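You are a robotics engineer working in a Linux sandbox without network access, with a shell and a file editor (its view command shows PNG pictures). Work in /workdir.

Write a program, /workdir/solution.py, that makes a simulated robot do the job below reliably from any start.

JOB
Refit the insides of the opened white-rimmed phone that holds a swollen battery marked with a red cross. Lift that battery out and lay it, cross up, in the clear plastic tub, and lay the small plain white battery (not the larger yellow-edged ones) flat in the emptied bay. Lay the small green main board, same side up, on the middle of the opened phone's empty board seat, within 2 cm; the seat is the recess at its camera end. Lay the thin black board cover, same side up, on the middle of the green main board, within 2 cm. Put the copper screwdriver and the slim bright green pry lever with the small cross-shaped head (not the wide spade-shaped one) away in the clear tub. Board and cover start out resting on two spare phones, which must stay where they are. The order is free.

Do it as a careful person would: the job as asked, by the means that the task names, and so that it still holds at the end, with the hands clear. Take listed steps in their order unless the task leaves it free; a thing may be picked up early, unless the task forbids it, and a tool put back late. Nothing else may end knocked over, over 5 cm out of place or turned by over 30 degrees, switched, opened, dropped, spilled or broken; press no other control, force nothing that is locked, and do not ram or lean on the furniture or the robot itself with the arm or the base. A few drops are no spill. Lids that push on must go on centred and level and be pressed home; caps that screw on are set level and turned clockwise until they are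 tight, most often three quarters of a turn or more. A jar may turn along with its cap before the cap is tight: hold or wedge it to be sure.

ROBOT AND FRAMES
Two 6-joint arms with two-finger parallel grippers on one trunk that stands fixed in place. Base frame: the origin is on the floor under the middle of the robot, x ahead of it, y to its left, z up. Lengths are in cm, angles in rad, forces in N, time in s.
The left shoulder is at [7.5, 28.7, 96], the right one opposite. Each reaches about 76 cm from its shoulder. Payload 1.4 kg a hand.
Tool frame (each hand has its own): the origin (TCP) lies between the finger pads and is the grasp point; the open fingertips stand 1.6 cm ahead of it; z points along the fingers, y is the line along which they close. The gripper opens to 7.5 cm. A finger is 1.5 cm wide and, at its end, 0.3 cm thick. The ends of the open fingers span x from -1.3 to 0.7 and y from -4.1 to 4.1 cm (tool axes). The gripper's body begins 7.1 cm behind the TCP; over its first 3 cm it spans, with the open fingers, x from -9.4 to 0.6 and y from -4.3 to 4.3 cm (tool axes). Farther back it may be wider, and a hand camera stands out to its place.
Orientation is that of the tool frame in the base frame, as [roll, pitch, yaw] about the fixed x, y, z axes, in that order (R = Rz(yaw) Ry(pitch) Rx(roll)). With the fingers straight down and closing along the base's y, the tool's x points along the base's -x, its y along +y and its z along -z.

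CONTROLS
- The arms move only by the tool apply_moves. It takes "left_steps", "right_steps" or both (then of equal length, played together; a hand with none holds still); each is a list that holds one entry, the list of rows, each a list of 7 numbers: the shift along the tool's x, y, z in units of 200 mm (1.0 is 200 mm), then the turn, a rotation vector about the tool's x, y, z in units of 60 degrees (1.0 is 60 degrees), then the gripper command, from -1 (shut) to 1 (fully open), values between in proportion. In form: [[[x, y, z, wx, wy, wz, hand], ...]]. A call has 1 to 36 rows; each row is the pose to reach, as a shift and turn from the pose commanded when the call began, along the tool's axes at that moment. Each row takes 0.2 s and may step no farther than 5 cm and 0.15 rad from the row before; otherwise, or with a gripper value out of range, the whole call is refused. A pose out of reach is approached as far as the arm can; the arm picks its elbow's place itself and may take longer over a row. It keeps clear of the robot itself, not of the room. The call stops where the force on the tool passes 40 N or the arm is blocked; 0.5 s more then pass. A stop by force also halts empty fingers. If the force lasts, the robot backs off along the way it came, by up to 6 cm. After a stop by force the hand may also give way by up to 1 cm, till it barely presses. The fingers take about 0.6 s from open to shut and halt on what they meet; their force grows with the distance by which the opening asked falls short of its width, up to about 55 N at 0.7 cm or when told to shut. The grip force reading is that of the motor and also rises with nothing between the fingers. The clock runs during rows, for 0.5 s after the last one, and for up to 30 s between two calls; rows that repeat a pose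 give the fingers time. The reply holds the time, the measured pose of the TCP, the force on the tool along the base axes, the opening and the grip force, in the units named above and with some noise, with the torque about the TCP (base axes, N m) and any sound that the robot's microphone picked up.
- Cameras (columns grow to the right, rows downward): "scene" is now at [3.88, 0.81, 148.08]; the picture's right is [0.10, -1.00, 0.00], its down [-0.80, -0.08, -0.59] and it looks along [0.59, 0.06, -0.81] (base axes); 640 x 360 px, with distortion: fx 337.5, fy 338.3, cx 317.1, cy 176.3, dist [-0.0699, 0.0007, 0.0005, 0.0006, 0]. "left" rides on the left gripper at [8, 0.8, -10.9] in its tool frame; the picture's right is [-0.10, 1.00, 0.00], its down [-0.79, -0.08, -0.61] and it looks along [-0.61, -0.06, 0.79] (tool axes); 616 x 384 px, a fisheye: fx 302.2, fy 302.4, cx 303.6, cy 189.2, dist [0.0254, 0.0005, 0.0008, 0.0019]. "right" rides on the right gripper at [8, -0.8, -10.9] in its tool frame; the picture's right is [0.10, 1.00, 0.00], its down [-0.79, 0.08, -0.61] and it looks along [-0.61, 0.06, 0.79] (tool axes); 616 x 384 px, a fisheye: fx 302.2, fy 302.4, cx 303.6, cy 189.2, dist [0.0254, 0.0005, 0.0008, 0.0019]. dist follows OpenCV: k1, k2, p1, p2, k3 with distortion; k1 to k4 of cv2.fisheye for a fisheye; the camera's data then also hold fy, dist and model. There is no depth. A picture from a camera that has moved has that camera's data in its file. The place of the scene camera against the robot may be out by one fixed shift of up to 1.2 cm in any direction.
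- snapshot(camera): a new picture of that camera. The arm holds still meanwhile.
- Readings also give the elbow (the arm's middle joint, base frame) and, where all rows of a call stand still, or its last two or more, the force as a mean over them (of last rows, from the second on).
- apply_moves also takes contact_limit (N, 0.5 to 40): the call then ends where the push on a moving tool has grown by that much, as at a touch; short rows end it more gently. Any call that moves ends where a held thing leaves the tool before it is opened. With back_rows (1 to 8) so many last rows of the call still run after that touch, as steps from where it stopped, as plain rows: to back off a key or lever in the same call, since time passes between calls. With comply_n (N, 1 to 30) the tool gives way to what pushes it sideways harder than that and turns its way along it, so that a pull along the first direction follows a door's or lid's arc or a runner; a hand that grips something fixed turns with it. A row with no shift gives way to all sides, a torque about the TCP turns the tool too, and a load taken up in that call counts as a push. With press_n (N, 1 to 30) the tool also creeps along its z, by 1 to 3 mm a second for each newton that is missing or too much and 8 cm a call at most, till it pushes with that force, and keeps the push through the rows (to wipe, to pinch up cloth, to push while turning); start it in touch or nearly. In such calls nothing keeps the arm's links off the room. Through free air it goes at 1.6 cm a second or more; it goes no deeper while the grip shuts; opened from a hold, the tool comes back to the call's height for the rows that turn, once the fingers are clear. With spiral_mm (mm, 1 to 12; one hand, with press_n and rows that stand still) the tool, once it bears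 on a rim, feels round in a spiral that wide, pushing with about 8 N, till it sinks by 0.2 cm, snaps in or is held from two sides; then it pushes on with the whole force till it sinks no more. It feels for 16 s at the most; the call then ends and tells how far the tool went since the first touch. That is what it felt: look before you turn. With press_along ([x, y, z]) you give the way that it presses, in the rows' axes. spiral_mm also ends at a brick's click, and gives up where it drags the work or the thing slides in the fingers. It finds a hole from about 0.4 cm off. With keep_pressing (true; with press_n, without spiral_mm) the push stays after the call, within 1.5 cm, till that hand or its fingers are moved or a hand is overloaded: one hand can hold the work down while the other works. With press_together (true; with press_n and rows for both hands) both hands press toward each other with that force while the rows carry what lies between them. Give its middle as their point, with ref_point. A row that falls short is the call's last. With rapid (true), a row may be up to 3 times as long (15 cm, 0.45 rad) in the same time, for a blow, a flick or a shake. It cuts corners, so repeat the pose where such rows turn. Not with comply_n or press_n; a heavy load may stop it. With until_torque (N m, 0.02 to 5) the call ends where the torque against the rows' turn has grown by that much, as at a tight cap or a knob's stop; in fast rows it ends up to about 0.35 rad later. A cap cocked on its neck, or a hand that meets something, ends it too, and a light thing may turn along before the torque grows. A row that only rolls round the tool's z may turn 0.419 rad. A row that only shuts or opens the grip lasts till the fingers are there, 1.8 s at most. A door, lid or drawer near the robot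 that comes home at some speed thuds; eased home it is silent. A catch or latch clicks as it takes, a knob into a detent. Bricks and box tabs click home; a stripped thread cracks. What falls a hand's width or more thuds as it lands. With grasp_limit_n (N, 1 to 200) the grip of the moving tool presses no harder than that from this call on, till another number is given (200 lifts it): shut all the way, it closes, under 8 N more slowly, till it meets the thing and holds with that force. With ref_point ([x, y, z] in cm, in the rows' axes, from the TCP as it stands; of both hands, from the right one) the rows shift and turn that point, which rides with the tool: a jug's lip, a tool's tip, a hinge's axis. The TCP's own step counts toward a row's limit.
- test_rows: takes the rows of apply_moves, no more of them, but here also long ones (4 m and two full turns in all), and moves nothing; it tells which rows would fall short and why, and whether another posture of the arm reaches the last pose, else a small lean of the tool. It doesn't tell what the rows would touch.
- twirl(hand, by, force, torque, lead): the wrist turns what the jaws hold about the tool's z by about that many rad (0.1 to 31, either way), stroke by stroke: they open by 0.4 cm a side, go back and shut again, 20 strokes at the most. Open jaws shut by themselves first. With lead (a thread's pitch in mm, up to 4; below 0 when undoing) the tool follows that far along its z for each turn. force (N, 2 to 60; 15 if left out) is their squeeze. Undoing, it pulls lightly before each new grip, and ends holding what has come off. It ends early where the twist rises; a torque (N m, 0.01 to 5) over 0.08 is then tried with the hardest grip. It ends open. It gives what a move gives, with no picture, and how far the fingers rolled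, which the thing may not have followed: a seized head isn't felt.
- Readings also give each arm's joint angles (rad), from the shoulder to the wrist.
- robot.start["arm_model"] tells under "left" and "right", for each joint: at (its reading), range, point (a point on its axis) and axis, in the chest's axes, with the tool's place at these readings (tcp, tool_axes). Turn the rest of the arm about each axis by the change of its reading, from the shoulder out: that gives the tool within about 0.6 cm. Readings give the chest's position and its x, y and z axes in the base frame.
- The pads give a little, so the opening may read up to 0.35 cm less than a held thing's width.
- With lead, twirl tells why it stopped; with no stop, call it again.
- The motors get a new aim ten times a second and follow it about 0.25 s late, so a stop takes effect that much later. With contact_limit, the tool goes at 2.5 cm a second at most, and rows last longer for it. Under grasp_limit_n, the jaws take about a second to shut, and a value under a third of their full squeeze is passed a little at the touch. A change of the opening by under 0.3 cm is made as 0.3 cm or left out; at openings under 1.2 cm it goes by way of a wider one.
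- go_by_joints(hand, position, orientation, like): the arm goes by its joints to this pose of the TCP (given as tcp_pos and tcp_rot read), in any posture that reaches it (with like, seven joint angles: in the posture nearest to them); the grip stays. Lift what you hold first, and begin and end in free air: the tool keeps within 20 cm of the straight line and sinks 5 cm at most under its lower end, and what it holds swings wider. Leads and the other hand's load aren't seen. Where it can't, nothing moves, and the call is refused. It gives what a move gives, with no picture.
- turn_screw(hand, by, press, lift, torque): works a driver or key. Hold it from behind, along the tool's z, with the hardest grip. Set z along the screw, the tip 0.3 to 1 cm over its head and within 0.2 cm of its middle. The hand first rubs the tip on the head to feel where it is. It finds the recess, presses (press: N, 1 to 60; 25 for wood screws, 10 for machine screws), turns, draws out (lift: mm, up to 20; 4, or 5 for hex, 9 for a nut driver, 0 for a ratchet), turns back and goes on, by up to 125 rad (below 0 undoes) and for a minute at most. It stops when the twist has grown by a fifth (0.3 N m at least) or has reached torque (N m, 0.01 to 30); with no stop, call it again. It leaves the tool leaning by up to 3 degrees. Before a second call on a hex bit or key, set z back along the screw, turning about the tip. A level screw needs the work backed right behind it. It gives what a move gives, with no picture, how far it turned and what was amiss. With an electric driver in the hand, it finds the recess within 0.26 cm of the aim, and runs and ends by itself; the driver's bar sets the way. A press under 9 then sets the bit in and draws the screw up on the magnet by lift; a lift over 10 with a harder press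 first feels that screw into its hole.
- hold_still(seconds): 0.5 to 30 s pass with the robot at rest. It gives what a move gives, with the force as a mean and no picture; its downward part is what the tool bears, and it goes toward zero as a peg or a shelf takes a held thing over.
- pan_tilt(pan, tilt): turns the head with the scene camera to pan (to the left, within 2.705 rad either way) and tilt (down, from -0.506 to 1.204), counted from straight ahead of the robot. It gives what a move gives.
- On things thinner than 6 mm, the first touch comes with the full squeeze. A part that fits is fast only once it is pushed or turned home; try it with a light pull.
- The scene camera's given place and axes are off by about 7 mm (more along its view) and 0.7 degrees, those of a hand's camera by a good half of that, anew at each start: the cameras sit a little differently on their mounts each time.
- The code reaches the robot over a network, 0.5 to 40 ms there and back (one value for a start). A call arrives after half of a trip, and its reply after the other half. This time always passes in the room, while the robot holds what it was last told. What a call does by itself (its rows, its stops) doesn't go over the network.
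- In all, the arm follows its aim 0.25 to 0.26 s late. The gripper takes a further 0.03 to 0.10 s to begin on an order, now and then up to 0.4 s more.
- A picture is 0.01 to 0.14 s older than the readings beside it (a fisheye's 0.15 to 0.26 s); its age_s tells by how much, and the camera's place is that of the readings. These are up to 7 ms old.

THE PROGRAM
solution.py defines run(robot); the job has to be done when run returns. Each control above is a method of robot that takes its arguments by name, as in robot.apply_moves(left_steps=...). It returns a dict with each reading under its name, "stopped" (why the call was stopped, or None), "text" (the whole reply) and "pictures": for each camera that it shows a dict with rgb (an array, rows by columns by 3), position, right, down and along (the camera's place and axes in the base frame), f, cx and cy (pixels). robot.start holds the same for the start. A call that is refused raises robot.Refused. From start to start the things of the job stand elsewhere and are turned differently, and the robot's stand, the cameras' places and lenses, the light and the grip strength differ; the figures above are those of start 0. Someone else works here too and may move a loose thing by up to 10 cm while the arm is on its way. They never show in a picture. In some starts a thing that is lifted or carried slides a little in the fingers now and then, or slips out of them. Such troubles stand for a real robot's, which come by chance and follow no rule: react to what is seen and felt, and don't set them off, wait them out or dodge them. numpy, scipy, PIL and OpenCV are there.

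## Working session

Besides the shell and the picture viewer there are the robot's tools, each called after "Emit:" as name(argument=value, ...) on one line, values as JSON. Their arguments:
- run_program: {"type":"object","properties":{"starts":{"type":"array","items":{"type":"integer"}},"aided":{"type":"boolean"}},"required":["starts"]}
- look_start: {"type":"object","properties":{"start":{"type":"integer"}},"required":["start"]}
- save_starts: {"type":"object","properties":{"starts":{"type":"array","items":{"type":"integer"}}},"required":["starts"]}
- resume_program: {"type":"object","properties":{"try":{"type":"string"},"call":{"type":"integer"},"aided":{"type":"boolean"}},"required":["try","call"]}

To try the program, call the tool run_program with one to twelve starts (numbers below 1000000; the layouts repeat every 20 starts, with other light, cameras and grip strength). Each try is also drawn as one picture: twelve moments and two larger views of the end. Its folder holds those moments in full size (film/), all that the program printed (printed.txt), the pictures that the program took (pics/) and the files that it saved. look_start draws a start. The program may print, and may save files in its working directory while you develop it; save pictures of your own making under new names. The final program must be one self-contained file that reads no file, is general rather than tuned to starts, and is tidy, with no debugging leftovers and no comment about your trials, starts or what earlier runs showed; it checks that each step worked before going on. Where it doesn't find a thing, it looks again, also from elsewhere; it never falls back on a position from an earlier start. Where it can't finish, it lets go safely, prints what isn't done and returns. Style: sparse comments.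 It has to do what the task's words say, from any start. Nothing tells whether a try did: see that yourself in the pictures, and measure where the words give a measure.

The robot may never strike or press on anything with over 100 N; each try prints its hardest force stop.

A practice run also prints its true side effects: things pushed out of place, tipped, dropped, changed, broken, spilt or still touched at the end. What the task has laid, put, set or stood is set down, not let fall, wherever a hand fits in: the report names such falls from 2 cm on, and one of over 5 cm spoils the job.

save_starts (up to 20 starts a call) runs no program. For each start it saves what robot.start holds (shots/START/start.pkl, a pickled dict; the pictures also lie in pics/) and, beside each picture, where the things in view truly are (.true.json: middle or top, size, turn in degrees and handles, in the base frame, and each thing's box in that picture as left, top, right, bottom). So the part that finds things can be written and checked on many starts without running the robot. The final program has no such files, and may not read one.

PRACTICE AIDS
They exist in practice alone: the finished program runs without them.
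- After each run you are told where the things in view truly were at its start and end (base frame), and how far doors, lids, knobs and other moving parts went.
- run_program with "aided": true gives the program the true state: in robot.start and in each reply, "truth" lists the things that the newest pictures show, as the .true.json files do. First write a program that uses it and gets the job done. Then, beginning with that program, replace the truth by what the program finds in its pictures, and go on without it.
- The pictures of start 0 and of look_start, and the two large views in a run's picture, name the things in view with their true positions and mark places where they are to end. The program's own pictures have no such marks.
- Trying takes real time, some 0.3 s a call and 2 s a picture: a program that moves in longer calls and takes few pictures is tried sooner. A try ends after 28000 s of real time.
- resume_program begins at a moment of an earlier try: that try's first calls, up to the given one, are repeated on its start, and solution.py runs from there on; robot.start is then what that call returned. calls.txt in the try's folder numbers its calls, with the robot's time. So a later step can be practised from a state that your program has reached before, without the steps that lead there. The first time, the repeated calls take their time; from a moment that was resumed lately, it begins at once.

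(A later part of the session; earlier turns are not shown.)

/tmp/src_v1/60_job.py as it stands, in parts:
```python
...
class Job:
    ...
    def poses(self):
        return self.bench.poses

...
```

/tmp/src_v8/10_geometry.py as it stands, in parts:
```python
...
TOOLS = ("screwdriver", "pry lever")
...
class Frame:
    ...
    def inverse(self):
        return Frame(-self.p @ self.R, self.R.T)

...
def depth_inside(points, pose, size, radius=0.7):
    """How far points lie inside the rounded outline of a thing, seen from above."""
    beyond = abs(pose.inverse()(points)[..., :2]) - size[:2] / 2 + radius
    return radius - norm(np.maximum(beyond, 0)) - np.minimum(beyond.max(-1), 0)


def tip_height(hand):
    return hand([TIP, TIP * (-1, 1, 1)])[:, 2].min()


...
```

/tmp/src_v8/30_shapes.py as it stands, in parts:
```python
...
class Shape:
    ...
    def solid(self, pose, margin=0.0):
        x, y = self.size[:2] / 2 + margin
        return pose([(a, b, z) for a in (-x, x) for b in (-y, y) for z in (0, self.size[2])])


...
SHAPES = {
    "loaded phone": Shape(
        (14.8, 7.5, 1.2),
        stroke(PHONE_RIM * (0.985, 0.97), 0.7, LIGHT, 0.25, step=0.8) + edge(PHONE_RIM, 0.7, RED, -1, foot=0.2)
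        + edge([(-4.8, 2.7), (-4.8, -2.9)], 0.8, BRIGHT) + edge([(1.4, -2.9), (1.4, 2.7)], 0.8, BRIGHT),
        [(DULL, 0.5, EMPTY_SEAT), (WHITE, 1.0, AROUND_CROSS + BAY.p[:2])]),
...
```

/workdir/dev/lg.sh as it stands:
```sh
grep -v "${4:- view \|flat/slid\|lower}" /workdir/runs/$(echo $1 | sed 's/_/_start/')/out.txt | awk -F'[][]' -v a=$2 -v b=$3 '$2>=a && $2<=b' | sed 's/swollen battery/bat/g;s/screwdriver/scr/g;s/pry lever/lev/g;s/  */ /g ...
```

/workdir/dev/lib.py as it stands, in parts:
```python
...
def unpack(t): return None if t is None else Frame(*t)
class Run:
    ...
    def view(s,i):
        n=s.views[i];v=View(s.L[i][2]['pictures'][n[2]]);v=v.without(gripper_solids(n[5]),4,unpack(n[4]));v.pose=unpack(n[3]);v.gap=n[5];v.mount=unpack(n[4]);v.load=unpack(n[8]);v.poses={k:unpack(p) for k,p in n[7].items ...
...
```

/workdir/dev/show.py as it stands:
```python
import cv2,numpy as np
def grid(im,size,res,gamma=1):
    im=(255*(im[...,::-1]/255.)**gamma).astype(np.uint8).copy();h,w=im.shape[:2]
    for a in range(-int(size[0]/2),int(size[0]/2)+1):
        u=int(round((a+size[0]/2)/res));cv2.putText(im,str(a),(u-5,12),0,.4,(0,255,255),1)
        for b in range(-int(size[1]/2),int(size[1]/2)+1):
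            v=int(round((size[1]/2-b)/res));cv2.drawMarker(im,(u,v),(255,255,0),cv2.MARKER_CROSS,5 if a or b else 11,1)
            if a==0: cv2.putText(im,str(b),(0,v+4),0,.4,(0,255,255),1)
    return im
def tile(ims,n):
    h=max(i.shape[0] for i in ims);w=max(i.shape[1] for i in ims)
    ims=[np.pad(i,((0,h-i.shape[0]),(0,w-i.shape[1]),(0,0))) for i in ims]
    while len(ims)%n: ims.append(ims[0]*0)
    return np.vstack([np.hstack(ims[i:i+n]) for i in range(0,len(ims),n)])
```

Emit:
run_program(starts=[82,83,84,85,86,87,88,89,100,109,114,120])

```text
start 82: the program ran to its end; ended at 332 s after 203 calls; force stops 0; side effects: none; picture: runs/025_start82/film.png
truly, at the start (base frame, cm): screwdriver middle [35.6, -10.0, 76.5], turned -92.0 degrees; parts tub middle [44.9, -26.0, 78.0], turned 102.0 degrees; pry lever middle [33.0, -14.0, 76.2], turned 0.0 degrees; swollen battery middle [39.3, -0.1, 76.8], turned -90.0 degrees; parts tub top [44.9, -26.0, 76.4], turned 102.0 degrees; spare battery middle [29.2, -36.1, 76.2], turned 60.0 degrees; battery bay top [39.1, -0.1, 76.4], turned -90.0 degrees; main board middle [50.4, 9.8, 77.1], turned 150.0 degrees; board cover seat top [45.4, 0.0, 76.5], turned -90.0 degrees; board cover middle [36.0, 14.0, 77.1], turned -90.0 degrees; speaker module middle [34.7, 0.0, 76.6], turned -90.0 degrees; small phone frame middle [44.2, -25.8, 77.4], turned -165.0 degrees; swivel cap middle [29.7, -10.0, 77.0], turned to 0.0 degrees (shut 0.0, open 360.0); small phone frame middle [45.7, -25.6, 76.7], turned -170.0 degrees; opened phone middle [41.0, 0.0, 76.4], turned -90.0 degrees; phone middle [36.0, 14.0, 76.5], turned 0.0 degrees
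truly, at the end (base frame, cm): screwdriver middle [49.3, -24.6, 77.1], turned 167.0 degrees; parts tub middle [44.9, -26.0, 78.0], turned 102.0 degrees; pry lever middle [40.4, -26.8, 77.1], turned 115.0 degrees; swollen battery middle [45.2, -25.6, 78.1], turned 9.0 degrees; parts tub top [44.9, -26.0, 76.4], turned 102.0 degrees; spare battery middle [39.3, 0.0, 76.6], turned -90.0 degrees; battery bay top [39.1, 0.0, 76.4], turned -90.0 degrees; board cover seat top [45.4, 0.1, 76.5], turned -90.0 degrees; board cover middle [45.5, 0.1, 76.7], turned -90.0 degrees; small phone frame middle [44.3, -25.9, 77.4], turned -165.0 degrees; small phone frame middle [45.8, -25.7, 76.7], turned -170.0 degrees; swivel cap middle [50.4, -30.4, 76.8], turned to 3.9 degrees (shut 0.0, open 360.0); phone middle [36.0, 14.0, 76.5], turned 0.0 degrees; screw dish middle [56.5, -42.5, 76.7], turned -90.0 degrees
truly, parts that move: swivel cap turns from 0 (shut) to 360 (open) degrees: 0 at the start, 0 to 3.9 on the way, 3.9 at the end; tweezer leg turns from 0 (shut) to 3 (open) degrees: -0 at the start, -0 to -0 on the way, -0 at the end; power key slides from 0 (shut) to 1 (open) mm: -0 at the start, -0 to -0 on the way, -0 at the end
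All six things have been laid in their places.

start 83: the program ran to its end; ended at 400 s after 251 calls; force stops 0; side effects: swollen battery was let fall 3 cm into its place; picture: runs/025_start83/film.png
truly, at the start (base frame, cm): screwdriver middle [45.6, -10.0, 76.5], turned -92.0 degrees; parts tub middle [58.0, -16.0, 78.0], turned -90.0 degrees; pry lever middle [43.0, -14.0, 76.2], turned 0.0 degrees; swollen battery middle [49.3, -0.1, 76.8], turned -90.0 degrees; parts tub top [58.0, -16.0, 76.4], turned -90.0 degrees; spare battery middle [44.4, -27.0, 76.2], turned 90.0 degrees; battery bay top [49.1, -0.1, 76.4], turned -90.0 degrees; main board middle [59.3, 15.8, 77.1], turned 165.0 degrees; board cover seat top [55.4, 0.0, 76.5], turned -90.0 degrees; board cover middle [46.0, 14.0, 77.1], turned -90.0 degrees; phone middle [46.0, 14.0, 76.5], turned 0.0 degrees; speaker module middle [44.7, 0.0, 76.6], turned -90.0 degrees; opened phone middle [51.0, 0.0, 76.4], turned -90.0 degrees; small phone frame middle [57.1, -16.2, 76.7], turned -2.0 degrees; small phone frame middle [58.6, -16.3, 77.4], turned 3.0 degrees; small phone middle [60.0, 13.0, 76.5], turned 0.0 degrees
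truly, at the end (base frame, cm): screwdriver middle [54.2, -15.4, 77.4], turned 1.0 degrees; parts tub middle [58.1, -16.0, 78.0], turned -90.0 degrees; pry lever middle [62.2, -16.1, 77.1], turned -3.0 degrees; swollen battery middle [58.4, -15.1, 78.1], turned -89.0 degrees; parts tub top [58.1, -16.0, 76.4], turned -90.0 degrees; spare battery middle [49.1, -0.4, 76.6], turned -91.0 degrees; battery bay top [49.0, -0.2, 76.4], turned -90.0 degrees; main board middle [55.4, 0.0, 76.4], turned -180.0 degrees; board cover seat top [55.3, 0.0, 76.5], turned -90.0 degrees; board cover middle [55.6, 0.0, 76.7], turned -90.0 degrees; phone middle [46.1, 14.0, 76.5], turned 0.0 degrees
truly, parts that move: swivel cap turns from 0 (shut) to 360 (open) degrees: 0 at the start, 0 to 0 on the way, 0 at the end; power key slides from 0 (shut) to 1 (open) mm: -0 at the start, -0 to -0 on the way, -0 at the end
swollen battery: the right arm stopped short: stopped in row 18 (right hand): the held thing left the tool; the commanded pose is now the measured one
All six things have been laid in their places.

start 84: the program ran to its end; ended at 310 s after 183 calls; force stops 0; side effects: none; picture: runs/025_start84/film.png
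truly, at the start (base frame, cm): screwdriver middle [40.6, -5.0, 76.5], turned -92.0 degrees; parts tub middle [53.0, -11.0, 78.0], turned -90.0 degrees; pry lever middle [38.0, -9.0, 76.2], turned 0.0 degrees; swollen battery middle [44.4, 4.9, 76.8], turned -90.0 degrees; parts tub top [53.0, -11.0, 76.4], turned -90.0 degrees; spare battery middle [44.9, -32.5, 76.2], turned -3.0 degrees; battery bay top [44.1, 4.9, 76.4], turned -90.0 degrees; main board middle [56.0, 16.0, 77.1], turned 100.0 degrees; board cover seat top [50.4, 5.0, 76.5], turned -90.0 degrees; board cover middle [41.0, 19.0, 77.1], turned -90.0 degrees; swivel cap middle [34.7, -5.0, 77.0], turned to 0.0 degrees (shut 0.0, open 360.0); speaker module middle [39.7, 5.0, 76.6], turned -90.0 degrees; phone middle [41.0, 19.0, 76.5], turned 0.0 degrees; opened phone middle [46.0, 5.0, 76.4], turned -90.0 degrees; small phone frame middle [52.1, -11.2, 76.7], turned -2.0 degrees; small phone frame middle [53.6, -11.3, 77.4], turned 3.0 degrees
truly, at the end (base frame, cm): screwdriver middle [49.1, -10.4, 77.4], turned 0.0 degrees; parts tub middle [53.0, -11.0, 78.0], turned -90.0 degrees; swollen battery middle [52.8, -11.0, 78.1], turned -1.0 degrees; parts tub top [53.0, -11.0, 76.4], turned -90.0 degrees; spare battery middle [44.1, 5.0, 76.6], turned -89.0 degrees; battery bay top [44.0, 5.0, 76.4], turned -89.0 degrees; board cover seat top [50.3, 5.2, 76.5], turned -89.0 degrees; board cover middle [50.2, 5.2, 76.7], turned -89.0 degrees; phone middle [41.0, 19.0, 76.5], turned 0.0 degrees; swivel cap middle [49.1, -16.4, 77.4], turned to -0.0 degrees (shut 0.0, open 360.0)
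truly, parts that move: swivel cap turns from 0 (shut) to 360 (open) degrees: 0 at the start, 0 to 0 on the way, -0 at the end; wallet flap turns from 178 (shut) to 0 (open) degrees: 0 at the start, 0 to 0 on the way, 0 at the end; temperature dial turns from 0 (shut) to 120 (open) degrees: 0 at the start, 0 to 0 on the way, 0 at the end; warming plate switch turns from -12 (shut) to 12 (open) degrees: -12 at the start, -12 to -12 on the way, -12 at the end; tweezer leg turns from 0 (shut) to 3 (open) degrees: -0 at the start, -0 to -0 on the way, -0 at the end; power key slides from 0 (shut) to 1 (open) mm: -0 at the start, -0 to -0 on the way, -0 at the end
All six things have been laid in their places.

start 85: the program ran to its end; ended at 380 s after 243 calls; force stops 0; side effects: none; picture: runs/025_start85/film.png
truly, at the start (base frame, cm): screwdriver middle [45.6, -10.0, 76.5], turned -92.0 degrees; parts tub middle [58.0, -16.0, 78.0], turned -90.0 degrees; pry lever middle [43.0, -14.0, 76.2], turned 0.0 degrees; swollen battery middle [49.3, -0.1, 76.8], turned -90.0 degrees; parts tub top [58.0, -16.0, 76.4], turned -90.0 degrees; spare battery middle [45.8, -25.2, 76.2], turned 155.0 degrees; battery bay top [49.1, -0.1, 76.4], turned -90.0 degrees; main board middle [60.8, 11.0, 77.1], turned 71.0 degrees; board cover seat top [55.4, 0.0, 76.5], turned -90.0 degrees; board cover middle [46.0, 14.0, 77.1], turned -90.0 degrees; swivel cap middle [39.7, -10.0, 77.0], turned to 0.0 degrees (shut 0.0, open 360.0); speaker module middle [44.7, 0.0, 76.6], turned -90.0 degrees; phone middle [46.0, 14.0, 76.5], turned 0.0 degrees; small phone frame middle [57.1, -16.2, 76.7], turned -2.0 degrees; opened phone middle [51.0, 0.0, 76.4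], turned -90.0 degrees; small phone frame middle [58.6, -16.3, 77.4], turned 3.0 degrees
truly, at the end (base frame, cm): screwdriver middle [53.6, -16.5, 77.4], turned 1.0 degrees; parts tub middle [58.0, -16.0, 78.0], turned -90.0 degrees; swollen battery middle [58.4, -16.0, 78.1], turned -89.0 degrees; parts tub top [58.0, -16.0, 76.4], turned -90.0 degrees; spare battery middle [49.5, 0.0, 76.6], turned -90.0 degrees; battery bay top [49.3, 0.0, 76.4], turned -90.0 degrees; board cover seat top [55.6, 0.1, 76.5], turned -90.0 degrees; board cover middle [55.7, 0.2, 76.7], turned -91.0 degrees; phone middle [46.1, 13.9, 76.5], turned 0.0 degrees
truly, parts that move: swivel cap turns from 0 (shut) to 360 (open) degrees: 0 at the start, 0 to 0.1 on the way, 0.1 at the end; tweezer leg turns from 0 (shut) to 3 (open) degrees: -0 at the start, -0 to -0 on the way, -0 at the end; power key slides from 0 (shut) to 1 (open) mm: -0 at the start, -0 to -0 on the way, -0 at the end
All six things have been laid in their places.

start 86: the program ran to its end; ended at 338 s after 225 calls; force stops 0; side effects: none; picture: runs/025_start86/film.png
truly, at the start (base frame, cm): screwdriver middle [45.6, -10.0, 76.5], turned -92.0 degrees; parts tub middle [58.0, -16.0, 78.0], turned -90.0 degrees; pry lever middle [43.0, -14.0, 76.2], turned 0.0 degrees; swollen battery middle [49.3, -0.1, 76.8], turned -90.0 degrees; parts tub top [58.0, -16.0, 76.4], turned -90.0 degrees; spare battery middle [41.5, -28.7, 76.2], turned -135.0 degrees; battery bay top [49.1, -0.1, 76.4], turned -90.0 degrees; main board middle [61.1, 16.5, 77.1], turned 6.0 degrees; board cover seat top [55.4, 0.0, 76.5], turned -90.0 degrees; board cover middle [46.0, 14.0,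 77.1], turned -90.0 degrees; speaker module middle [44.7, 0.0, 76.6], turned -90.0 degrees; phone middle [46.0, 14.0, 76.5], turned 0.0 degrees; opened phone middle [51.0, 0.0, 76.4], turned -90.0 degrees; small phone frame middle [57.1, -16.2, 76.7], turned -2.0 degrees; small phone frame middle [58.6, -16.3, 77.4], turned 3.0 degrees; small phone middle [60.0, 13.0, 76.5], turned 0.0 degrees
truly, at the end (base frame, cm): screwdriver middle [53.5, -16.2, 77.4], turned -179.0 degrees; parts tub middle [57.9, -16.0, 78.0], turned -90.0 degrees; pry lever middle [62.6, -15.5, 77.1], turned -32.0 degrees; swollen battery middle [58.7, -15.8, 78.1], turned -89.0 degrees; parts tub top [57.9, -16.0, 76.4], turned -90.0 degrees; spare battery middle [49.3, 0.4, 76.6], turned -87.0 degrees; battery bay top [49.1, 0.3, 76.4], turned -86.0 degrees; main board middle [55.5, 0.6, 76.4], turned 3.0 degrees; board cover seat top [55.4, 0.9, 76.5], turned -86.0 degrees; board cover middle [55.5, 0.6, 76.8], turned -87.0 degrees
truly, parts that move: swivel cap turns from 0 (shut) to 360 (open) degrees: 0 at the start, 0 to 0 on the way, -0 at the end; tweezer leg turns from 0 (shut) to 3 (open) degrees: -0 at the start, -0 to -0 on the way, -0 at the end
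All six things have been laid in their places.

start 87: the program ran to its end; ended at 326 s after 201 calls; force stops 0; side effects: none; picture: runs/025_start87/film.png
truly, at the start (base frame, cm): screwdriver middle [35.6, -5.0, 76.5], turned -92.0 degrees; parts tub middle [47.6, -21.2, 78.0], turned 90.0 degrees; pry lever middle [33.0, -9.0, 76.2], turned 0.0 degrees; swollen battery middle [39.4, 4.9, 76.8], turned -90.0 degrees; parts tub top [47.6, -21.2, 76.4], turned 90.0 degrees; spare battery middle [30.4, -24.3, 76.2], turned -18.0 degrees; battery bay top [39.1, 4.9, 76.4], turned -90.0 degrees; main board middle [50.9, 20.2, 77.1], turned 163.0 degrees; board cover seat top [45.4, 5.0, 76.5], turned -90.0 degrees; board cover middle [36.0, 19.0, 77.1], turned -90.0 degrees; swivel cap middle [29.7, -5.0, 77.0], turned to 0.0 degrees (shut 0.0, open 360.0); speaker module middle [34.7, 5.0, 76.6], turned -90.0 degrees; small phone frame middle [47.0, -20.9, 77.4], turned -177.0 degrees; phone middle [36.0, 19.0, 76.5], turned 0.0 degrees; small phone frame middle [48.5, -21.0, 76.7], turned 178.0 degrees; opened phone middle [41.0, 5.0, 76.4], turned -90.0 degrees
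truly, at the end (base frame, cm): screwdriver middle [52.2, -20.7, 77.1], turned 166.0 degrees; parts tub middle [47.6, -21.2, 78.0], turned 90.0 degrees; pry lever middle [43.7, -21.0, 77.9], turned 179.0 degrees; swollen battery middle [47.8, -21.1, 78.1], turned -1.0 degrees; parts tub top [47.6, -21.2, 76.4], turned 90.0 degrees; spare battery middle [39.3, 5.1, 76.6], turned -90.0 degrees; battery bay top [39.1, 5.1, 76.4], turned -90.0 degrees; main board middle [45.6, 5.1, 76.4], turned 89.0 degrees; board cover seat top [45.4, 5.2, 76.5], turned -90.0 degrees; board cover middle [45.8, 5.1, 76.7], turned -90.0 degrees; phone middle [36.0, 19.0, 76.5], turned 0.0 degrees; small phone frame middle [46.9, -21.0, 77.4], turned -177.0 degrees; small phone frame middle [48.5, -21.1, 76.7], turned 178.0 degrees; screw dish middle [56.5, -37.5, 76.7], turned -90.0 degrees
truly, parts that move: swivel cap turns from 0 (shut) to 360 (open) degrees: 0 at the start, 0 to 6.3 on the way, 6.3 at the end; wallet flap turns from 178 (shut) to 0 (open) degrees: 0 at the start, 0 to 0 on the way, 0 at the end; temperature dial turns from 0 (shut) to 120 (open) degrees: 0 at the start, 0 to 0 on the way, 0 at the end; tweezer leg turns from 0 (shut) to 3 (open) degrees: -0 at the start, -0 to -0 on the way, -0 at the end; power key slides from 0 (shut) to 1 (open) mm: -0 at the start, -0 to -0 on the way, -0 at the end
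white battery: the white battery is not where it was
All six things have been laid in their places.

start 88: the program ran to its end; ended at 362 s after 222 calls; force stops 0; side effects: none; picture: runs/025_start88/film.png
truly, at the start (base frame, cm): screwdriver middle [40.6, -10.0, 76.5], turned -92.0 degrees; parts tub middle [53.0, -16.0, 78.0], turned -90.0 degrees; pry lever middle [38.0, -14.0, 76.2], turned 0.0 degrees; swollen battery middle [44.3, -0.1, 76.8], turned -90.0 degrees; parts tub top [53.0, -16.0, 76.4], turned -90.0 degrees; spare battery middle [41.1, -26.8, 76.2], turned 68.0 degrees; battery bay top [44.1, -0.1, 76.4], turned -90.0 degrees; main board middle [54.4, 9.8, 77.1], turned 137.0 degrees; board cover seat top [50.4, 0.0, 76.5], turned -90.0 degrees; board cover middle [41.0, 14.0, 77.1], turned -90.0 degrees; swivel cap middle [34.7, -10.0, 77.0], turned to 0.0 degrees (shut 0.0, open 360.0); speaker module middle [39.7, 0.0, 76.6], turned -90.0 degrees; phone middle [41.0, 14.0, 76.5], turned 0.0 degrees; opened phone middle [46.0, 0.0, 76.4], turned -90.0 degrees; small phone frame middle [52.1, -16.2, 76.7], turned -2.0 degrees; small phone frame middle [53.6, -16.3, 77.4], turned 3.0 degrees
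truly, at the end (base frame, cm): parts tub middle [53.0, -16.0, 78.0], turned -90.0 degrees; pry lever middle [49.1, -16.0, 77.3], turned -179.0 degrees; swollen battery middle [52.7, -15.8, 78.1], turned -4.0 degrees; parts tub top [53.0, -16.0, 76.4], turned -90.0 degrees; spare battery middle [44.4, 0.0, 76.6], turned -90.0 degrees; battery bay top [44.1, 0.1, 76.4], turned -90.0 degrees; main board middle [50.5, 0.2, 76.4], turned 90.0 degrees; board cover seat top [50.4, 0.2, 76.5], turned -90.0 degrees; board cover middle [50.7, 0.1, 76.8], turned -90.0 degrees; phone middle [41.0, 14.0, 76.5], turned 0.0 degrees
truly, parts that move: swivel cap turns from 0 (shut) to 360 (open) degrees: 0 at the start, 0 to 0.7 on the way, 0.3 at the end; wallet flap turns from 178 (shut) to 0 (open) degrees: 0 at the start, 0 to 0 on the way, 0 at the end; power key slides from 0 (shut) to 1 (open) mm: -0 at the start, -0 to -0 on the way, -0 at the end
All six things have been laid in their places.

start 89: the program ran to its end; ended at 611 s after 344 calls; force stops 1, the hardest at 40 N; side effects: none; picture: runs/025_start89/film.png
truly, at the start (base frame, cm): screwdriver middle [40.6, 0.0, 76.5], turned -92.0 degrees; parts tub middle [53.0, -6.0, 78.0], turned -90.0 degrees; pry lever middle [38.0, -4.0, 76.2], turned 0.0 degrees; swollen battery middle [44.4, 9.9, 76.8], turned -90.0 degrees; parts tub top [53.0, -6.0, 76.4], turned -90.0 degrees; spare battery middle [39.5, -18.9, 76.2], turned -129.0 degrees; battery bay top [44.1, 9.9, 76.4], turned -90.0 degrees; main board middle [55.1, 25.3, 77.1], turned 146.0 degrees; board cover seat top [50.4, 10.0, 76.5], turned -90.0 degrees; board cover middle [41.0, 24.0, 77.1], turned -90.0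 degrees; phone middle [41.0, 24.0, 76.5], turned 0.0 degrees; swivel cap middle [34.7, 0.0, 77.0], turned to 0.0 degrees (shut 0.0, open 360.0); speaker module middle [39.7, 10.0, 76.6], turned -90.0 degrees; opened phone middle [46.0, 10.0, 76.4], turned -90.0 degrees; small phone frame middle [52.1, -6.2, 76.7], turned -2.0 degrees; small phone middle [55.0, 23.0, 76.5], turned 0.0 degrees
truly, at the end (base frame, cm): screwdriver middle [48.6, -5.4, 77.4], turned 1.0 degrees; parts tub middle [53.0, -6.0, 78.0], turned -90.0 degrees; swollen battery middle [53.7, -5.7, 78.1], turned -92.0 degrees; parts tub top [53.0, -6.0, 76.4], turned -90.0 degrees; spare battery middle [44.2, 10.1, 76.6], turned -88.0 degrees; battery bay top [44.1, 10.2, 76.4], turned -89.0 degrees; board cover seat top [50.4, 10.5, 76.5], turned -89.0 degrees; board cover middle [50.5, 10.4, 76.7], turned -89.0 degrees; phone middle [41.0, 24.0, 76.5], turned 0.0 degrees; speaker module middle [39.7, 10.3, 76.6], turned -89.0 degrees
truly, parts that move: swivel cap turns from 0 (shut) to 360 (open) degrees: 0 at the start, 0 to 0 on the way, -0 at the end; wallet flap turns from 178 (shut) to 0 (open) degrees: 0 at the start, 0 to 0 on the way, 0 at the end; tweezer leg turns from 0 (shut) to 3 (open) degrees: -0 at the start, -0 to -0 on the way, -0 at the end; power key slides from 0 (shut) to 1 (open) mm: -0 at the start, -0 to -0 on the way, -0 at the end; temperature dial turns from 0 (shut) to 120 (open) degrees: 0 at the start, 0 to 0 on the way, 0 at the end; warming plate switch turns from -12 (shut) to 12 (open) degrees: -12 at the start, -12 to -12 on the way, -12 at the end
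swollen battery: the swollen battery is not where it was
swollen battery: the swollen battery is not where it was
swollen battery: the swollen battery is not where it was
swollen battery: the swollen battery is nowhere to be seen
Not done: swollen battery

start 100: the program ran to its end; ended at 415 s after 246 calls; force stops 0; side effects: none; picture: runs/025_start100/film.png
truly, at the start (base frame, cm): screwdriver middle [50.6, -10.0, 76.5], turned -92.0 degrees; parts tub middle [63.7, -17.9, 78.0], turned 90.0 degrees; pry lever middle [48.0, -14.0, 76.2], turned 0.0 degrees; swollen battery middle [54.3, -0.1, 76.8], turned -90.0 degrees; parts tub top [63.7, -17.9, 76.4], turned 90.0 degrees; spare battery middle [52.4, -31.5, 76.2], turned 4.0 degrees; battery bay top [54.1, -0.1, 76.4], turned -90.0 degrees; main board middle [65.7, 10.5, 77.1], turned -153.0 degrees; board cover seat top [60.4, 0.0, 76.5], turned -90.0 degrees; board cover middle [51.0, 14.0, 77.1], turned -90.0 degrees; speaker module middle [49.7, 0.0, 76.6], turned -90.0 degrees; phone middle [51.0, 14.0, 76.5], turned 0.0 degrees; opened phone middle [56.0, 0.0, 76.4], turned -90.0 degrees; small phone frame middle [63.1, -17.6, 77.4], turned -177.0 degrees; small phone frame middle [64.6, -17.7, 76.7], turned 178.0 degrees; small phone middle [65.0, 13.0, 76.5], turned 0.0 degrees
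truly, at the end (base frame, cm): screwdriver middle [68.4, -20.4, 77.1], turned 159.0 degrees; parts tub middle [63.8, -20.7, 78.0], turned 89.0 degrees; pry lever middle [60.0, -20.7, 77.9], turned -1.0 degrees; swollen battery middle [64.4, -20.7, 78.1], turned -91.0 degrees; parts tub top [63.8, -20.7, 76.4], turned 89.0 degrees; spare battery middle [54.4, 0.1, 76.6], turned -90.0 degrees; battery bay top [54.2, 0.1, 76.4], turned -88.0 degrees; main board middle [60.7, 0.5, 76.4], turned -88.0 degrees; board cover seat top [60.5, 0.4, 76.5], turned -88.0 degrees; board cover middle [60.8, 0.4, 76.7], turned -87.0 degrees
truly, parts that move: tweezer leg turns from 0 (shut) to 3 (open) degrees: -0 at the start, -0 to -0 on the way, -0 at the end; swivel cap turns from 0 (shut) to 360 (open) degrees: 0 at the start, -14.3 to 0 on the way, -14.3 at the end; power key slides from 0 (shut) to 1 (open) mm: -0 at the start, -0 to -0 on the way, -0 at the end
All six things have been laid in their places.

start 109: the program ran to its end; ended at 479 s after 292 calls; force stops 0; side effects: parts tub was pushed out of place; picture: runs/025_start109/film.png
truly, at the start (base frame, cm): screwdriver middle [40.6, 0.0, 76.5], turned -92.0 degrees; parts tub middle [53.0, -6.0, 78.0], turned -90.0 degrees; pry lever middle [38.0, -4.0, 76.2], turned 0.0 degrees; swollen battery middle [44.4, 9.9, 76.8], turned -90.0 degrees; parts tub top [53.0, -6.0, 76.4], turned -90.0 degrees; spare battery middle [39.5, -18.9, 76.2], turned -129.0 degrees; battery bay top [44.1, 9.9, 76.4], turned -90.0 degrees; main board middle [55.1, 25.3, 77.1], turned 146.0 degrees; board cover seat top [50.4, 10.0, 76.5], turned -90.0 degrees; board cover middle [41.0,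 24.0, 77.1], turned -90.0 degrees; swivel cap middle [34.7, 0.0, 77.0], turned to 0.0 degrees (shut 0.0, open 360.0); speaker module middle [39.7, 10.0, 76.6], turned -90.0 degrees; phone middle [41.0, 24.0, 76.5], turned 0.0 degrees; opened phone middle [46.0, 10.0, 76.4], turned -90.0 degrees; small phone middle [55.0, 23.0, 76.5], turned 0.0 degrees; small phone frame middle [52.1, -6.2, 76.7], turned -2.0 degrees
truly, at the end (base frame, cm): screwdriver middle [48.9, -27.9, 77.4], turned -10.0 degrees; parts tub middle [52.9, -28.6, 78.0], turned -99.0 degrees; pry lever middle [56.4, -29.2, 78.2], turned 171.0 degrees; swollen battery middle [54.6, -24.2, 78.1], turned -99.0 degrees; parts tub top [52.9, -28.6, 76.4], turned -99.0 degrees; spare battery middle [44.7, 9.8, 76.6], turned -90.0 degrees; battery bay top [44.3, 9.8, 76.4], turned -90.0 degrees; main board middle [50.8, 9.9, 76.4], turned 90.0 degrees; board cover seat top [50.6, 9.9, 76.5], turned -90.0 degrees; board cover middle [50.8, 9.8, 76.8], turned -91.0 degrees; phone middle [41.0, 24.0, 76.5], turned 0.0 degrees; small phone frame middle [52.0, -28.4, 76.7], turned -12.0 degrees; small phone frame middle [53.5, -28.8, 77.4], turned -6.0 degrees; speaker module middle [39.9, 9.9, 76.6], turned -90.0 degrees; small phone middle [55.0, 23.1, 76.5], turned 0.0 degrees
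truly, parts that move: swivel cap turns from 0 (shut) to 360 (open) degrees: 0 at the start, 0 to 0 on the way, 0 at the end; temperature dial turns from 0 (shut) to 120 (open) degrees: 0 at the start, 0 to 0 on the way, 0 at the end; warming plate switch turns from -12 (shut) to 12 (open) degrees: -12 at the start, -12 to -12 on the way, -12 at the end; power key slides from 0 (shut) to 1 (open) mm: -0 at the start, -0 to -0 on the way, -0 at the end; tweezer leg turns from 0 (shut) to 3 (open) degrees: -0 at the start, -0 to -0 on the way, -0 at the end
swollen battery: the left arm stopped short: stopped in row 16 (left hand): the held thing left the tool; the commanded pose is now the measured one
swollen battery: no hand can take the swollen battery to its place
swollen battery: something holds up the right hand
All six things have been laid in their places.

start 114: the program ran to its end; ended at 357 s after 208 calls; force stops 0; side effects: none; picture: runs/025_start114/film.png
truly, at the start (base frame, cm): screwdriver middle [45.6, -20.0, 76.5], turned -92.0 degrees; parts tub middle [58.0, -26.0, 78.0], turned -90.0 degrees; pry lever middle [43.0, -24.0, 76.2], turned 0.0 degrees; swollen battery middle [49.3, -10.1, 76.8], turned -90.0 degrees; parts tub top [58.0, -26.0, 76.4], turned -90.0 degrees; spare battery middle [49.8, -41.6, 76.2], turned -168.0 degrees; battery bay top [49.1, -10.1, 76.4], turned -90.0 degrees; main board middle [60.0, -0.4, 77.1], turned 63.0 degrees; board cover seat top [55.4, -10.0, 76.5], turned -90.0 degrees; board cover middle [46.0, 4.0, 77.1], turned -90.0 degrees; swivel cap middle [39.7, -20.0, 77.0], turned to 0.0 degrees (shut 0.0, open 360.0); phone middle [46.0, 4.0, 76.5], turned 0.0 degrees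; speaker module middle [44.7, -10.0, 76.6], turned -90.0 degrees; small phone frame middle [57.1, -26.2, 76.7], turned -2.0 degrees; small phone frame middle [58.6, -26.3, 77.4], turned 3.0 degrees; opened phone middle [51.0, -10.0, 76.4], turned -90.0 degrees
truly, at the end (base frame, cm): screwdriver middle [53.7, -25.6, 77.4], turned 1.0 degrees; parts tub middle [58.0, -26.0, 78.0], turned -90.0 degrees; pry lever middle [62.3, -26.0, 77.0], turned -174.0 degrees; swollen battery middle [58.7, -26.0, 78.1], turned -91.0 degrees; parts tub top [58.0, -26.0, 76.4], turned -90.0 degrees; spare battery middle [49.3, -10.1, 76.6], turned -90.0 degrees; battery bay top [49.1, -10.2, 76.4], turned -90.0 degrees; main board middle [55.5, -10.0, 76.4], turned 0.0 degrees; board cover seat top [55.4, -10.0, 76.5], turned -90.0 degrees; board cover middle [55.6, -10.1, 76.7], turned -90.0 degrees; swivel cap middle [53.8, -31.5, 77.4], turned to -0.0 degrees (shut 0.0, open 360.0)
truly, parts that move: swivel cap turns from 0 (shut) to 360 (open) degrees: 0 at the start, 0 to 0 on the way, -0 at the end; tweezer leg turns from 0 (shut) to 3 (open) degrees: -0 at the start, -0 to -0 on the way, -0 at the end
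All six things have been laid in their places.

start 120: the program ran to its end; ended at 378 s after 225 calls; force stops 0; side effects: none; picture: runs/025_start120/film.png
truly, at the start (base frame, cm): screwdriver middle [50.6, -10.0, 76.5], turned -92.0 degrees; parts tub middle [63.7, -17.9, 78.0], turned 90.0 degrees; pry lever middle [48.0, -14.0, 76.2], turned 0.0 degrees; swollen battery middle [54.3, -0.1, 76.8], turned -90.0 degrees; parts tub top [63.7, -17.9, 76.4], turned 90.0 degrees; spare battery middle [52.4, -31.5, 76.2], turned 4.0 degrees; battery bay top [54.1, -0.1, 76.4], turned -90.0 degrees; main board middle [65.7, 10.5, 77.1], turned -153.0 degrees; board cover seat top [60.4, 0.0, 76.5], turned -90.0 degrees; board cover middle [51.0, 14.0, 77.1], turned -90.0 degrees; speaker module middle [49.7, 0.0, 76.6], turned -90.0 degrees; phone middle [51.0, 14.0, 76.5], turned 0.0 degrees; opened phone middle [56.0, 0.0, 76.4], turned -90.0 degrees; small phone frame middle [63.1, -17.6, 77.4], turned -177.0 degrees; small phone frame middle [64.6, -17.7, 76.7], turned 178.0 degrees; small phone middle [65.0, 13.0, 76.5], turned 0.0 degrees
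truly, at the end (base frame, cm): screwdriver middle [59.4, -22.3, 76.7], turned -54.0 degrees; parts tub middle [63.8, -22.4, 78.0], turned 90.0 degrees; pry lever middle [59.4, -22.4, 77.4], turned 4.0 degrees; swollen battery middle [64.7, -22.2, 78.1], turned -90.0 degrees; parts tub top [63.8, -22.4, 76.4], turned 90.0 degrees; spare battery middle [54.6, 0.1, 76.6], turned -90.0 degrees; battery bay top [54.4, 0.1, 76.4], turned -90.0 degrees; main board middle [60.9, 0.3, 76.4], turned -90.0 degrees; board cover seat top [60.7, 0.3, 76.5], turned -90.0 degrees; board cover middle [61.0, 0.3, 76.7], turned -90.0 degrees
truly, parts that move: swivel cap turns from 0 (shut) to 360 (open) degrees: 0 at the start, 0 to 0.1 on the way, 0.1 at the end; power key slides from 0 (shut) to 1 (open) mm: -0 at the start, -0 to -0 on the way, -0 at the end; tweezer leg turns from 0 (shut) to 3 (open) degrees: -0 at the start, -0 to -0 on the way, -0 at the end
All six things have been laid in their places.
```

```bash
cd /workdir/dev; grep 'see tub\|TROUBLE\|plan\|=====\|grip' /workdir/runs/025_start109/out.txt | sed 's/swollen battery/bat/g;s/  */ /g;s/ score / /;s/ tilt 0.0//' | cut -c1-100 | head -48
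```

```text
[18] ===== bat
[18] plan bat left 2.62 lean 24.0 width 5.8 tub [2.5 0. 1.7] -1.57
[31] gripped 5.7
[35] TROUBLE bat the left arm stopped short: stopped in row 16 (left hand): the held thing left the 
[41] see tub near 0.37 seen 0.9 [50.56 -6.01 76. ] yaw 89.99
[41] see tub wide 0.45 seen 0.52 [46.27 -8.58 76. ] yaw -179.01
[41] TROUBLE bat no hand can take the bat to its place
[44] see tub near 0.54 seen 0.8 [52. -6.27 76. ] yaw 88.85
[44] see tub wide 0.54 seen 0.8 [52. -6.27 76. ] yaw 88.85
[44] plan bat right 1.96 lean 24.0 width 5.8 tub [0. 0. 1.7] -1.57
[46] see tub near 0.57 seen 0.9 [52.03 -6.35 76. ] yaw 88.76
[46] see tub wide 0.57 seen 0.88 [52.04 -6.51 76. ] yaw 88.8
[75] gripped 5.74
[80] see tub near 0.33 seen 0.79 [53.3 -7.52 76. ] yaw 85.71
[80] see tub wide 0.63 seen 0.73 [ 52.98 -11.62 76. ] yaw 85.68
[82] see tub near 0.38 seen 0.82 [ 52.94 -12.97 76. ] yaw 82.87
[82] see tub wide 0.63 seen 0.73 [ 52.44 -16.95 76. ] yaw 82.78
[84] see tub near 0.41 seen 0.81 [ 52.62 -18.07 76. ] yaw 83.32
[84] see tub wide 0.56 seen 0.73 [ 52.1 -22.44 76. ] yaw 83.4
[86] see tub near 0.4 seen 0.81 [ 52.13 -23.53 76. ] yaw 82.14
[86] see tub wide 0.5 seen 0.74 [ 51.55 -27.72 76. ] yaw 82.14
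[98] see tub near 0.35 seen 0.82 [ 52.37 -24.91 76. ] yaw 79.52
[101] TROUBLE bat something holds up the right hand
[107] see tub near 0.31 seen 0.77 [ 52.31 -25.86 76. ] yaw 79.63
[107] see tub wide 0.57 seen 0.74 [ 51.71 -29.1 76. ] yaw 79.56
[107] ===== screwdriver
[107] plan screwdriver right 0.47 lean -0.0 width 0.75 tub [0. 3.9 1.85] 0.0
[118] gripped 0.67
[123] see tub near 0.58 seen 0.56 [ 51.59 -28.93 76. ] yaw 81.19
[123] see tub wide 0.58 seen 0.56 [ 51.59 -28.93 76. ] yaw 81.19
[127] see tub near 0.58 seen 0.6 [ 51.6 -28.85 76. ] yaw 80.75
[137] see tub near 0.5 seen 0.57 [ 51.58 -28.79 76. ] yaw 80.63
[142] see tub near 0.7 seen 0.72 [ 51.59 -28.88 76. ] yaw 79.82
[142] ===== pry lever
[142] plan pry lever right 0.56 lean -0.0 width 0.7 tub [ 0. -3.9 1.85] 0.0
[153] gripped 0.59
[159] see tub near 0.53 seen 0.55 [ 51.83 -29.05 76. ] yaw 79.15
[159] see tub wide 0.52 seen 0.55 [ 51.83 -29.05 76. ] yaw 79.17
[165] see tub near 0.49 seen 0.45 [ 51.86 -29.02 76. ] yaw 79.13
[167] see tub near 0.48 seen 0.44 [ 51.82 -29.02 76. ] yaw 79.24
[172] see tub near 0.48 seen 0.59 [ 51.71 -29.01 76. ] yaw 78.12
[172] ===== white battery
[172] plan white battery right 2.43 lean 29.0 width 5.8 phone [-1.87 -0.12 0.35] 0.0
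[212] gripped 5.77
[230] ===== main board
[230] plan main board left 0.61 lean -0.0 width 5.0 phone [4.54 0. 0.32] 1.57
[244] gripped 4.96
[259] ===== board cover
```

```bash
cd /workdir/dev; for s in 100 120; do echo == $s; grep 'see tub' /workdir/runs/025_start$s/out.txt | sed 's/  */ /g;s/ score / /;s/ tilt 0.0//;s/see tub//' | cut -c1-100 | head -5; done; python - <<'E'
from lib import *
for s in (100,120):
    R=Run(f'025_start{s}');k=min(R.views);print(s,R.view(k).poses['tub'].p)
E
```

```text
== 100
[33]  near 0.29 seen 0.75 [ 65.42 -17.88 76. ] yaw 90.43
[33]  wide 0.66 seen 0.75 [ 65.42 -19.47 76. ] yaw 90.55
[35]  near 0.64 seen 0.84 [ 65.35 -19.42 76. ] yaw 90.54
[35]  wide 0.64 seen 0.84 [ 65.35 -19.38 76. ] yaw 90.4
[37]  near 0.62 seen 0.85 [ 65.36 -19.38 76. ] yaw 90.34
== 120
[33]  near 0.3 seen 0.74 [ 65.27 -17.61 76. ] yaw 90.7
[33]  wide 0.58 seen 0.72 [ 65.31 -21.94 76. ] yaw 90.69
[35]  near 0.73 seen 0.84 [ 65.33 -22.13 76. ] yaw 90.7
[37]  near 0.72 seen 0.81 [ 65.35 -22.13 76. ] yaw 90.61
[40]  near 0.65 seen 0.76 [ 65.32 -22.13 76. ] yaw 90.96
100 [ 65.2  -16.87  76.  ]
120 [ 65.15 -17.67  76.  ]
```

```bash
cd /workdir/dev; cat pics.py; sh lg.sh 025_109 39 86 ' view \|flat/slid\|lower\|see tub' | cut -c1-100 | head -30; python pics.py 025_start109 41 46 78 80
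```

```text
import sys,pickle,numpy as np,cv2
from show import tile
ims=[];cache={}
for a in sys.argv[1:]:
    if not a.isdigit(): run=a;L=pickle.load(open(f'/workdir/runs/{run}/log.pkl','rb'));continue
    i=int(a)
    im=np.array(list(L[i][2]['pictures'].values())[0]['rgb'],np.uint8)[...,::-1].copy()
    cv2.putText(im,run[4:]+' '+a,(5,20),0,.6,(255,255,0),2);ims.append(im)
cv2.imwrite('/tmp/a.png',tile(ims,min(3,len(ims)) if len(ims)!=4 else 2))
[41] see bat near 0.14 seen 1.0 [49.71 -1.02 77.22] yaw -7.49 tilt 0.0
[41] see bat wide 0.75 seen 1.0 [47.46 0.55 78.34] yaw -0.55 tilt 2.09
[41] TROUBLE bat no hand can take the bat to its place
[44] see bat near 0.1 seen 1.0 [49.1 0.34 77.49] yaw -1.6 tilt 0.0
[44] see bat wide 0.75 seen 1.0 [48.54 1.34 79.76] yaw -1.71 tilt 1.18
[44] plan bat right 1.96 lean 24.0 width 5.8 tub [0. 0. 1.7] -1.57
[46] see bat near 0.76 seen 1.0 [48.51 1.38 79.85] yaw -2.14 tilt 0.79
[54] see bat near 0.72 seen 1.0 [48.34 1.36 79.89] yaw -2.13 tilt 0.0
[54] hover [-0.27 -0.15 -0.13 -0.63 0.48 0.29] 
[65] see bat near 0.71 seen 1.0 [48.37 1.37 79.86] yaw -1.97 tilt 0.59
[65] hover [ 0.12 -0.02 0.01 0.38 -0.5 0.12] 
[75] gripped 5.74
[77] lifted 5.74
[78] see bat held 0.68 seen 0.84 [48.06 1.27 80.48] yaw -1.55 tilt 0.55
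[80] see bat held 0.59 seen 0.84 [51.67 -5.98 80.02] yaw -1.33 tilt 1.47
[82] see bat held 0.62 seen 0.84 [ 52.71 -11.26 80.25] yaw -3.45 tilt 1.25
[84] see bat held 0.52 seen 0.84 [ 52.06 -16.61 80.18] yaw -6.99 tilt 1.35
[86] see bat held 0.59 seen 0.84 [ 51.71 -22.15 80.08] yaw -6.79 tilt 1.31
```

View /tmp/a.png

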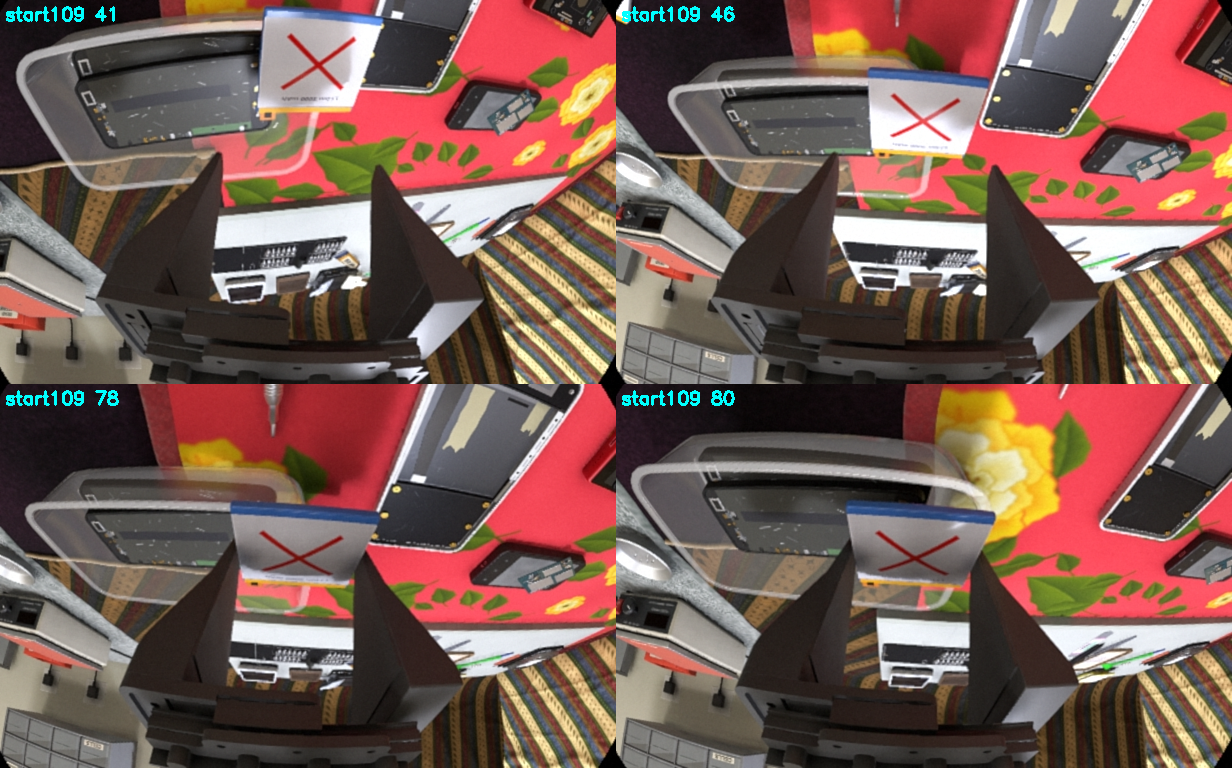

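```bash
cd /workdir/dev; cat > cl.py <<'E'
from lib import *
rows=[]
for d in sorted(glob.glob('/workdir/runs/0'+sys.argv[1]+'_start*')):
    N=pickle.load(open(d+'/notes.pkl','rb'));V={n[1]:n for n in N if n[0]=='view'};o=[]
    for name in ('swollen battery',)+TOOLS:
        S=[n for n in N if n[0]=='sight' and n[2]==name and n[5]=='held']
        for n in S:
            v=V[max(k for k in V if k<=n[1])];p=unpack(n[3])
            if depth_inside(p.p,unpack(v[7]['tub']),SHAPES['tub'].size)>0:
                hand=unpack(v[3])@unpack(v[4]).inverse();guess=unpack(v[9])@unpack(v[4]).inverse()
                o.append('%s low %.1f tip %.1f d%+.1f'%(v[2][0],SHAPES[name].solid(p)[:,2].min()-80,tip_height(hand)-80,hand.p[2]-guess.p[2]));break
    s=int(d.split('start')[1]);rows.append((s%20,s,o))
for r in sorted(rows):print(r[0],r[1],' | '.join(r[2]))
E
python cl.py '2[345]'
```

```text
0 0 r low 0.8 tip 1.0 d+0.2 | r low 0.7 tip 0.6 d+0.1 | r low 0.7 tip 0.9 d+0.0
0 80 r low 0.7 tip 0.9 d+0.1 | r low 0.6 tip 0.5 d+0.1 | r low 0.7 tip 0.9 d-0.0
0 100 r low 0.7 tip 1.0 d+0.1 | r low 0.4 tip 0.4 d+0.0 | r low 0.9 tip 1.0 d+0.2
0 120 r low 0.4 tip 0.6 d+0.1 | r low 0.1 tip 0.3 d-0.0 | r low 0.7 tip 0.8 d+0.0
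1 41 r low 0.6 tip 0.8 d+0.1 | r low 0.7 tip 0.7 d+0.1 | r low 0.7 tip 0.8 d+0.2
1 81 r low 0.7 tip 0.9 d+0.3 | r low 0.6 tip 0.7 d+0.1 | r low 0.7 tip 0.8 d+0.1
2 82 r low 0.7 tip 0.9 d+0.1 | r low 0.6 tip 0.7 d+0.1 | r low 0.8 tip 0.8 d+0.1
3 43 r low 1.1 tip 1.3 d+0.3 | r low 0.8 tip 0.8 d+0.2 | r low 0.7 tip 0.9 d+0.1
3 83 r low 0.6 tip 0.7 d+0.0 | r low 0.4 tip 0.5 d-0.0
4 84 r low -0.2 tip 0.7 d+0.1 | r low 0.8 tip 0.8 d+0.1 | r low 0.6 tip 0.7 d+0.0
5 85 r low 1.1 tip 1.3 d+0.3 | r low 0.7 tip 0.7 d+0.2 | r low 0.1 tip 0.4 d-0.0
6 46 r low 0.7 tip 1.0 d+0.1 | r low 0.8 tip 0.8 d+0.2 | r low 0.6 tip 0.9 d-0.0
6 66 r low 0.9 tip 1.1 d+0.2 | r low 0.8 tip 0.9 d+0.2 | r low 0.7 tip 0.9 d-0.0
6 86 r low 0.9 tip 1.1 d+0.2 | r low 0.8 tip 0.8 d+0.1 | r low 0.7 tip 1.0 d+0.0
7 87 r low 0.4 tip 0.6 d-0.0 | r low 0.7 tip 0.7 d+0.1 | r low 0.6 tip 0.7 d-0.0
8 88 r low 0.3 tip 0.6 d+0.1 | r low 0.8 tip 0.9 d+0.1 | r low 0.7 tip 0.7 d+0.1
9 49 r low 0.4 tip 0.6 d+0.4 | r low 0.5 tip 0.4 d+0.1 | r low 0.7 tip 1.0 d+0.2
9 69 r low 0.7 tip 1.0 d+0.6 | r low 0.6 tip 0.6 d+0.2 | r low 0.6 tip 0.9 d+0.2
9 89 r low 0.8 tip 1.0 d+0.6 | r low 0.4 tip 0.5 d+0.1 | r low 0.8 tip 1.1 d+0.2
9 109 r low 0.4 tip 0.0 d-0.0 | r low 0.2 tip 0.2 d+0.3 | r low 0.0 tip 0.2 d+0.2
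10 70 r low 0.2 tip 0.5 d-0.1 | r low 0.8 tip 0.9 d+0.1 | r low 0.6 tip 0.6 d+0.0
11 71 r low 0.6 tip 0.9 d+0.3 | r low 0.8 tip 0.9 d+0.2 | r low 0.2 tip 0.2 d+0.1
12 72 r low 1.2 tip 1.2 d+0.1 | r low 0.7 tip 0.7 d+0.1 | r low 0.8 tip 0.9 d+0.2
13 73 r low 0.6 tip 0.9 d+0.1 | r low 0.7 tip 0.8 d+0.1 | r low 0.5 tip 0.5 d-0.0
14 74 r low 0.5 tip 0.8 d+0.1 | r low 0.8 tip 0.8 d+0.1 | r low 0.3 tip 0.6 d-0.1
14 114 r low 0.6 tip 0.9 d+0.1 | r low 0.7 tip 0.7 d+0.1 | r low 0.5 tip 0.8 d-0.0
15 75 r low 0.9 tip 1.2 d+0.3 | r low 0.8 tip 0.8 d+0.2 | r low 0.7 tip 1.0 d-0.0
16 76 r low 1.1 tip 1.3 d+0.2 | r low 0.8 tip 0.8 d+0.1 | r low 0.8 tip 0.8 d+0.1
17 77 r low 0.8 tip 1.0 d+0.3 | r low 0.7 tip 0.8 d+0.1 | r low 0.8 tip 1.1 d-0.0
18 58 r low 0.0 tip 1.0 d+0.3 | r low 0.4 tip 0.4 d+0.1 | r low 0.4 tip 0.5 d-0.0
18 78 r low -0.3 tip 0.7 d+0.3 | r low 0.4 tip 0.6 d+0.1 | r low 0.4 tip 0.5 d+0.1
19 79 r low 0.6 tip 0.8 d+0.1 | r low 0.6 tip 0.6 d+0.0 | r low 0.5 tip 0.6 d-0.0
```

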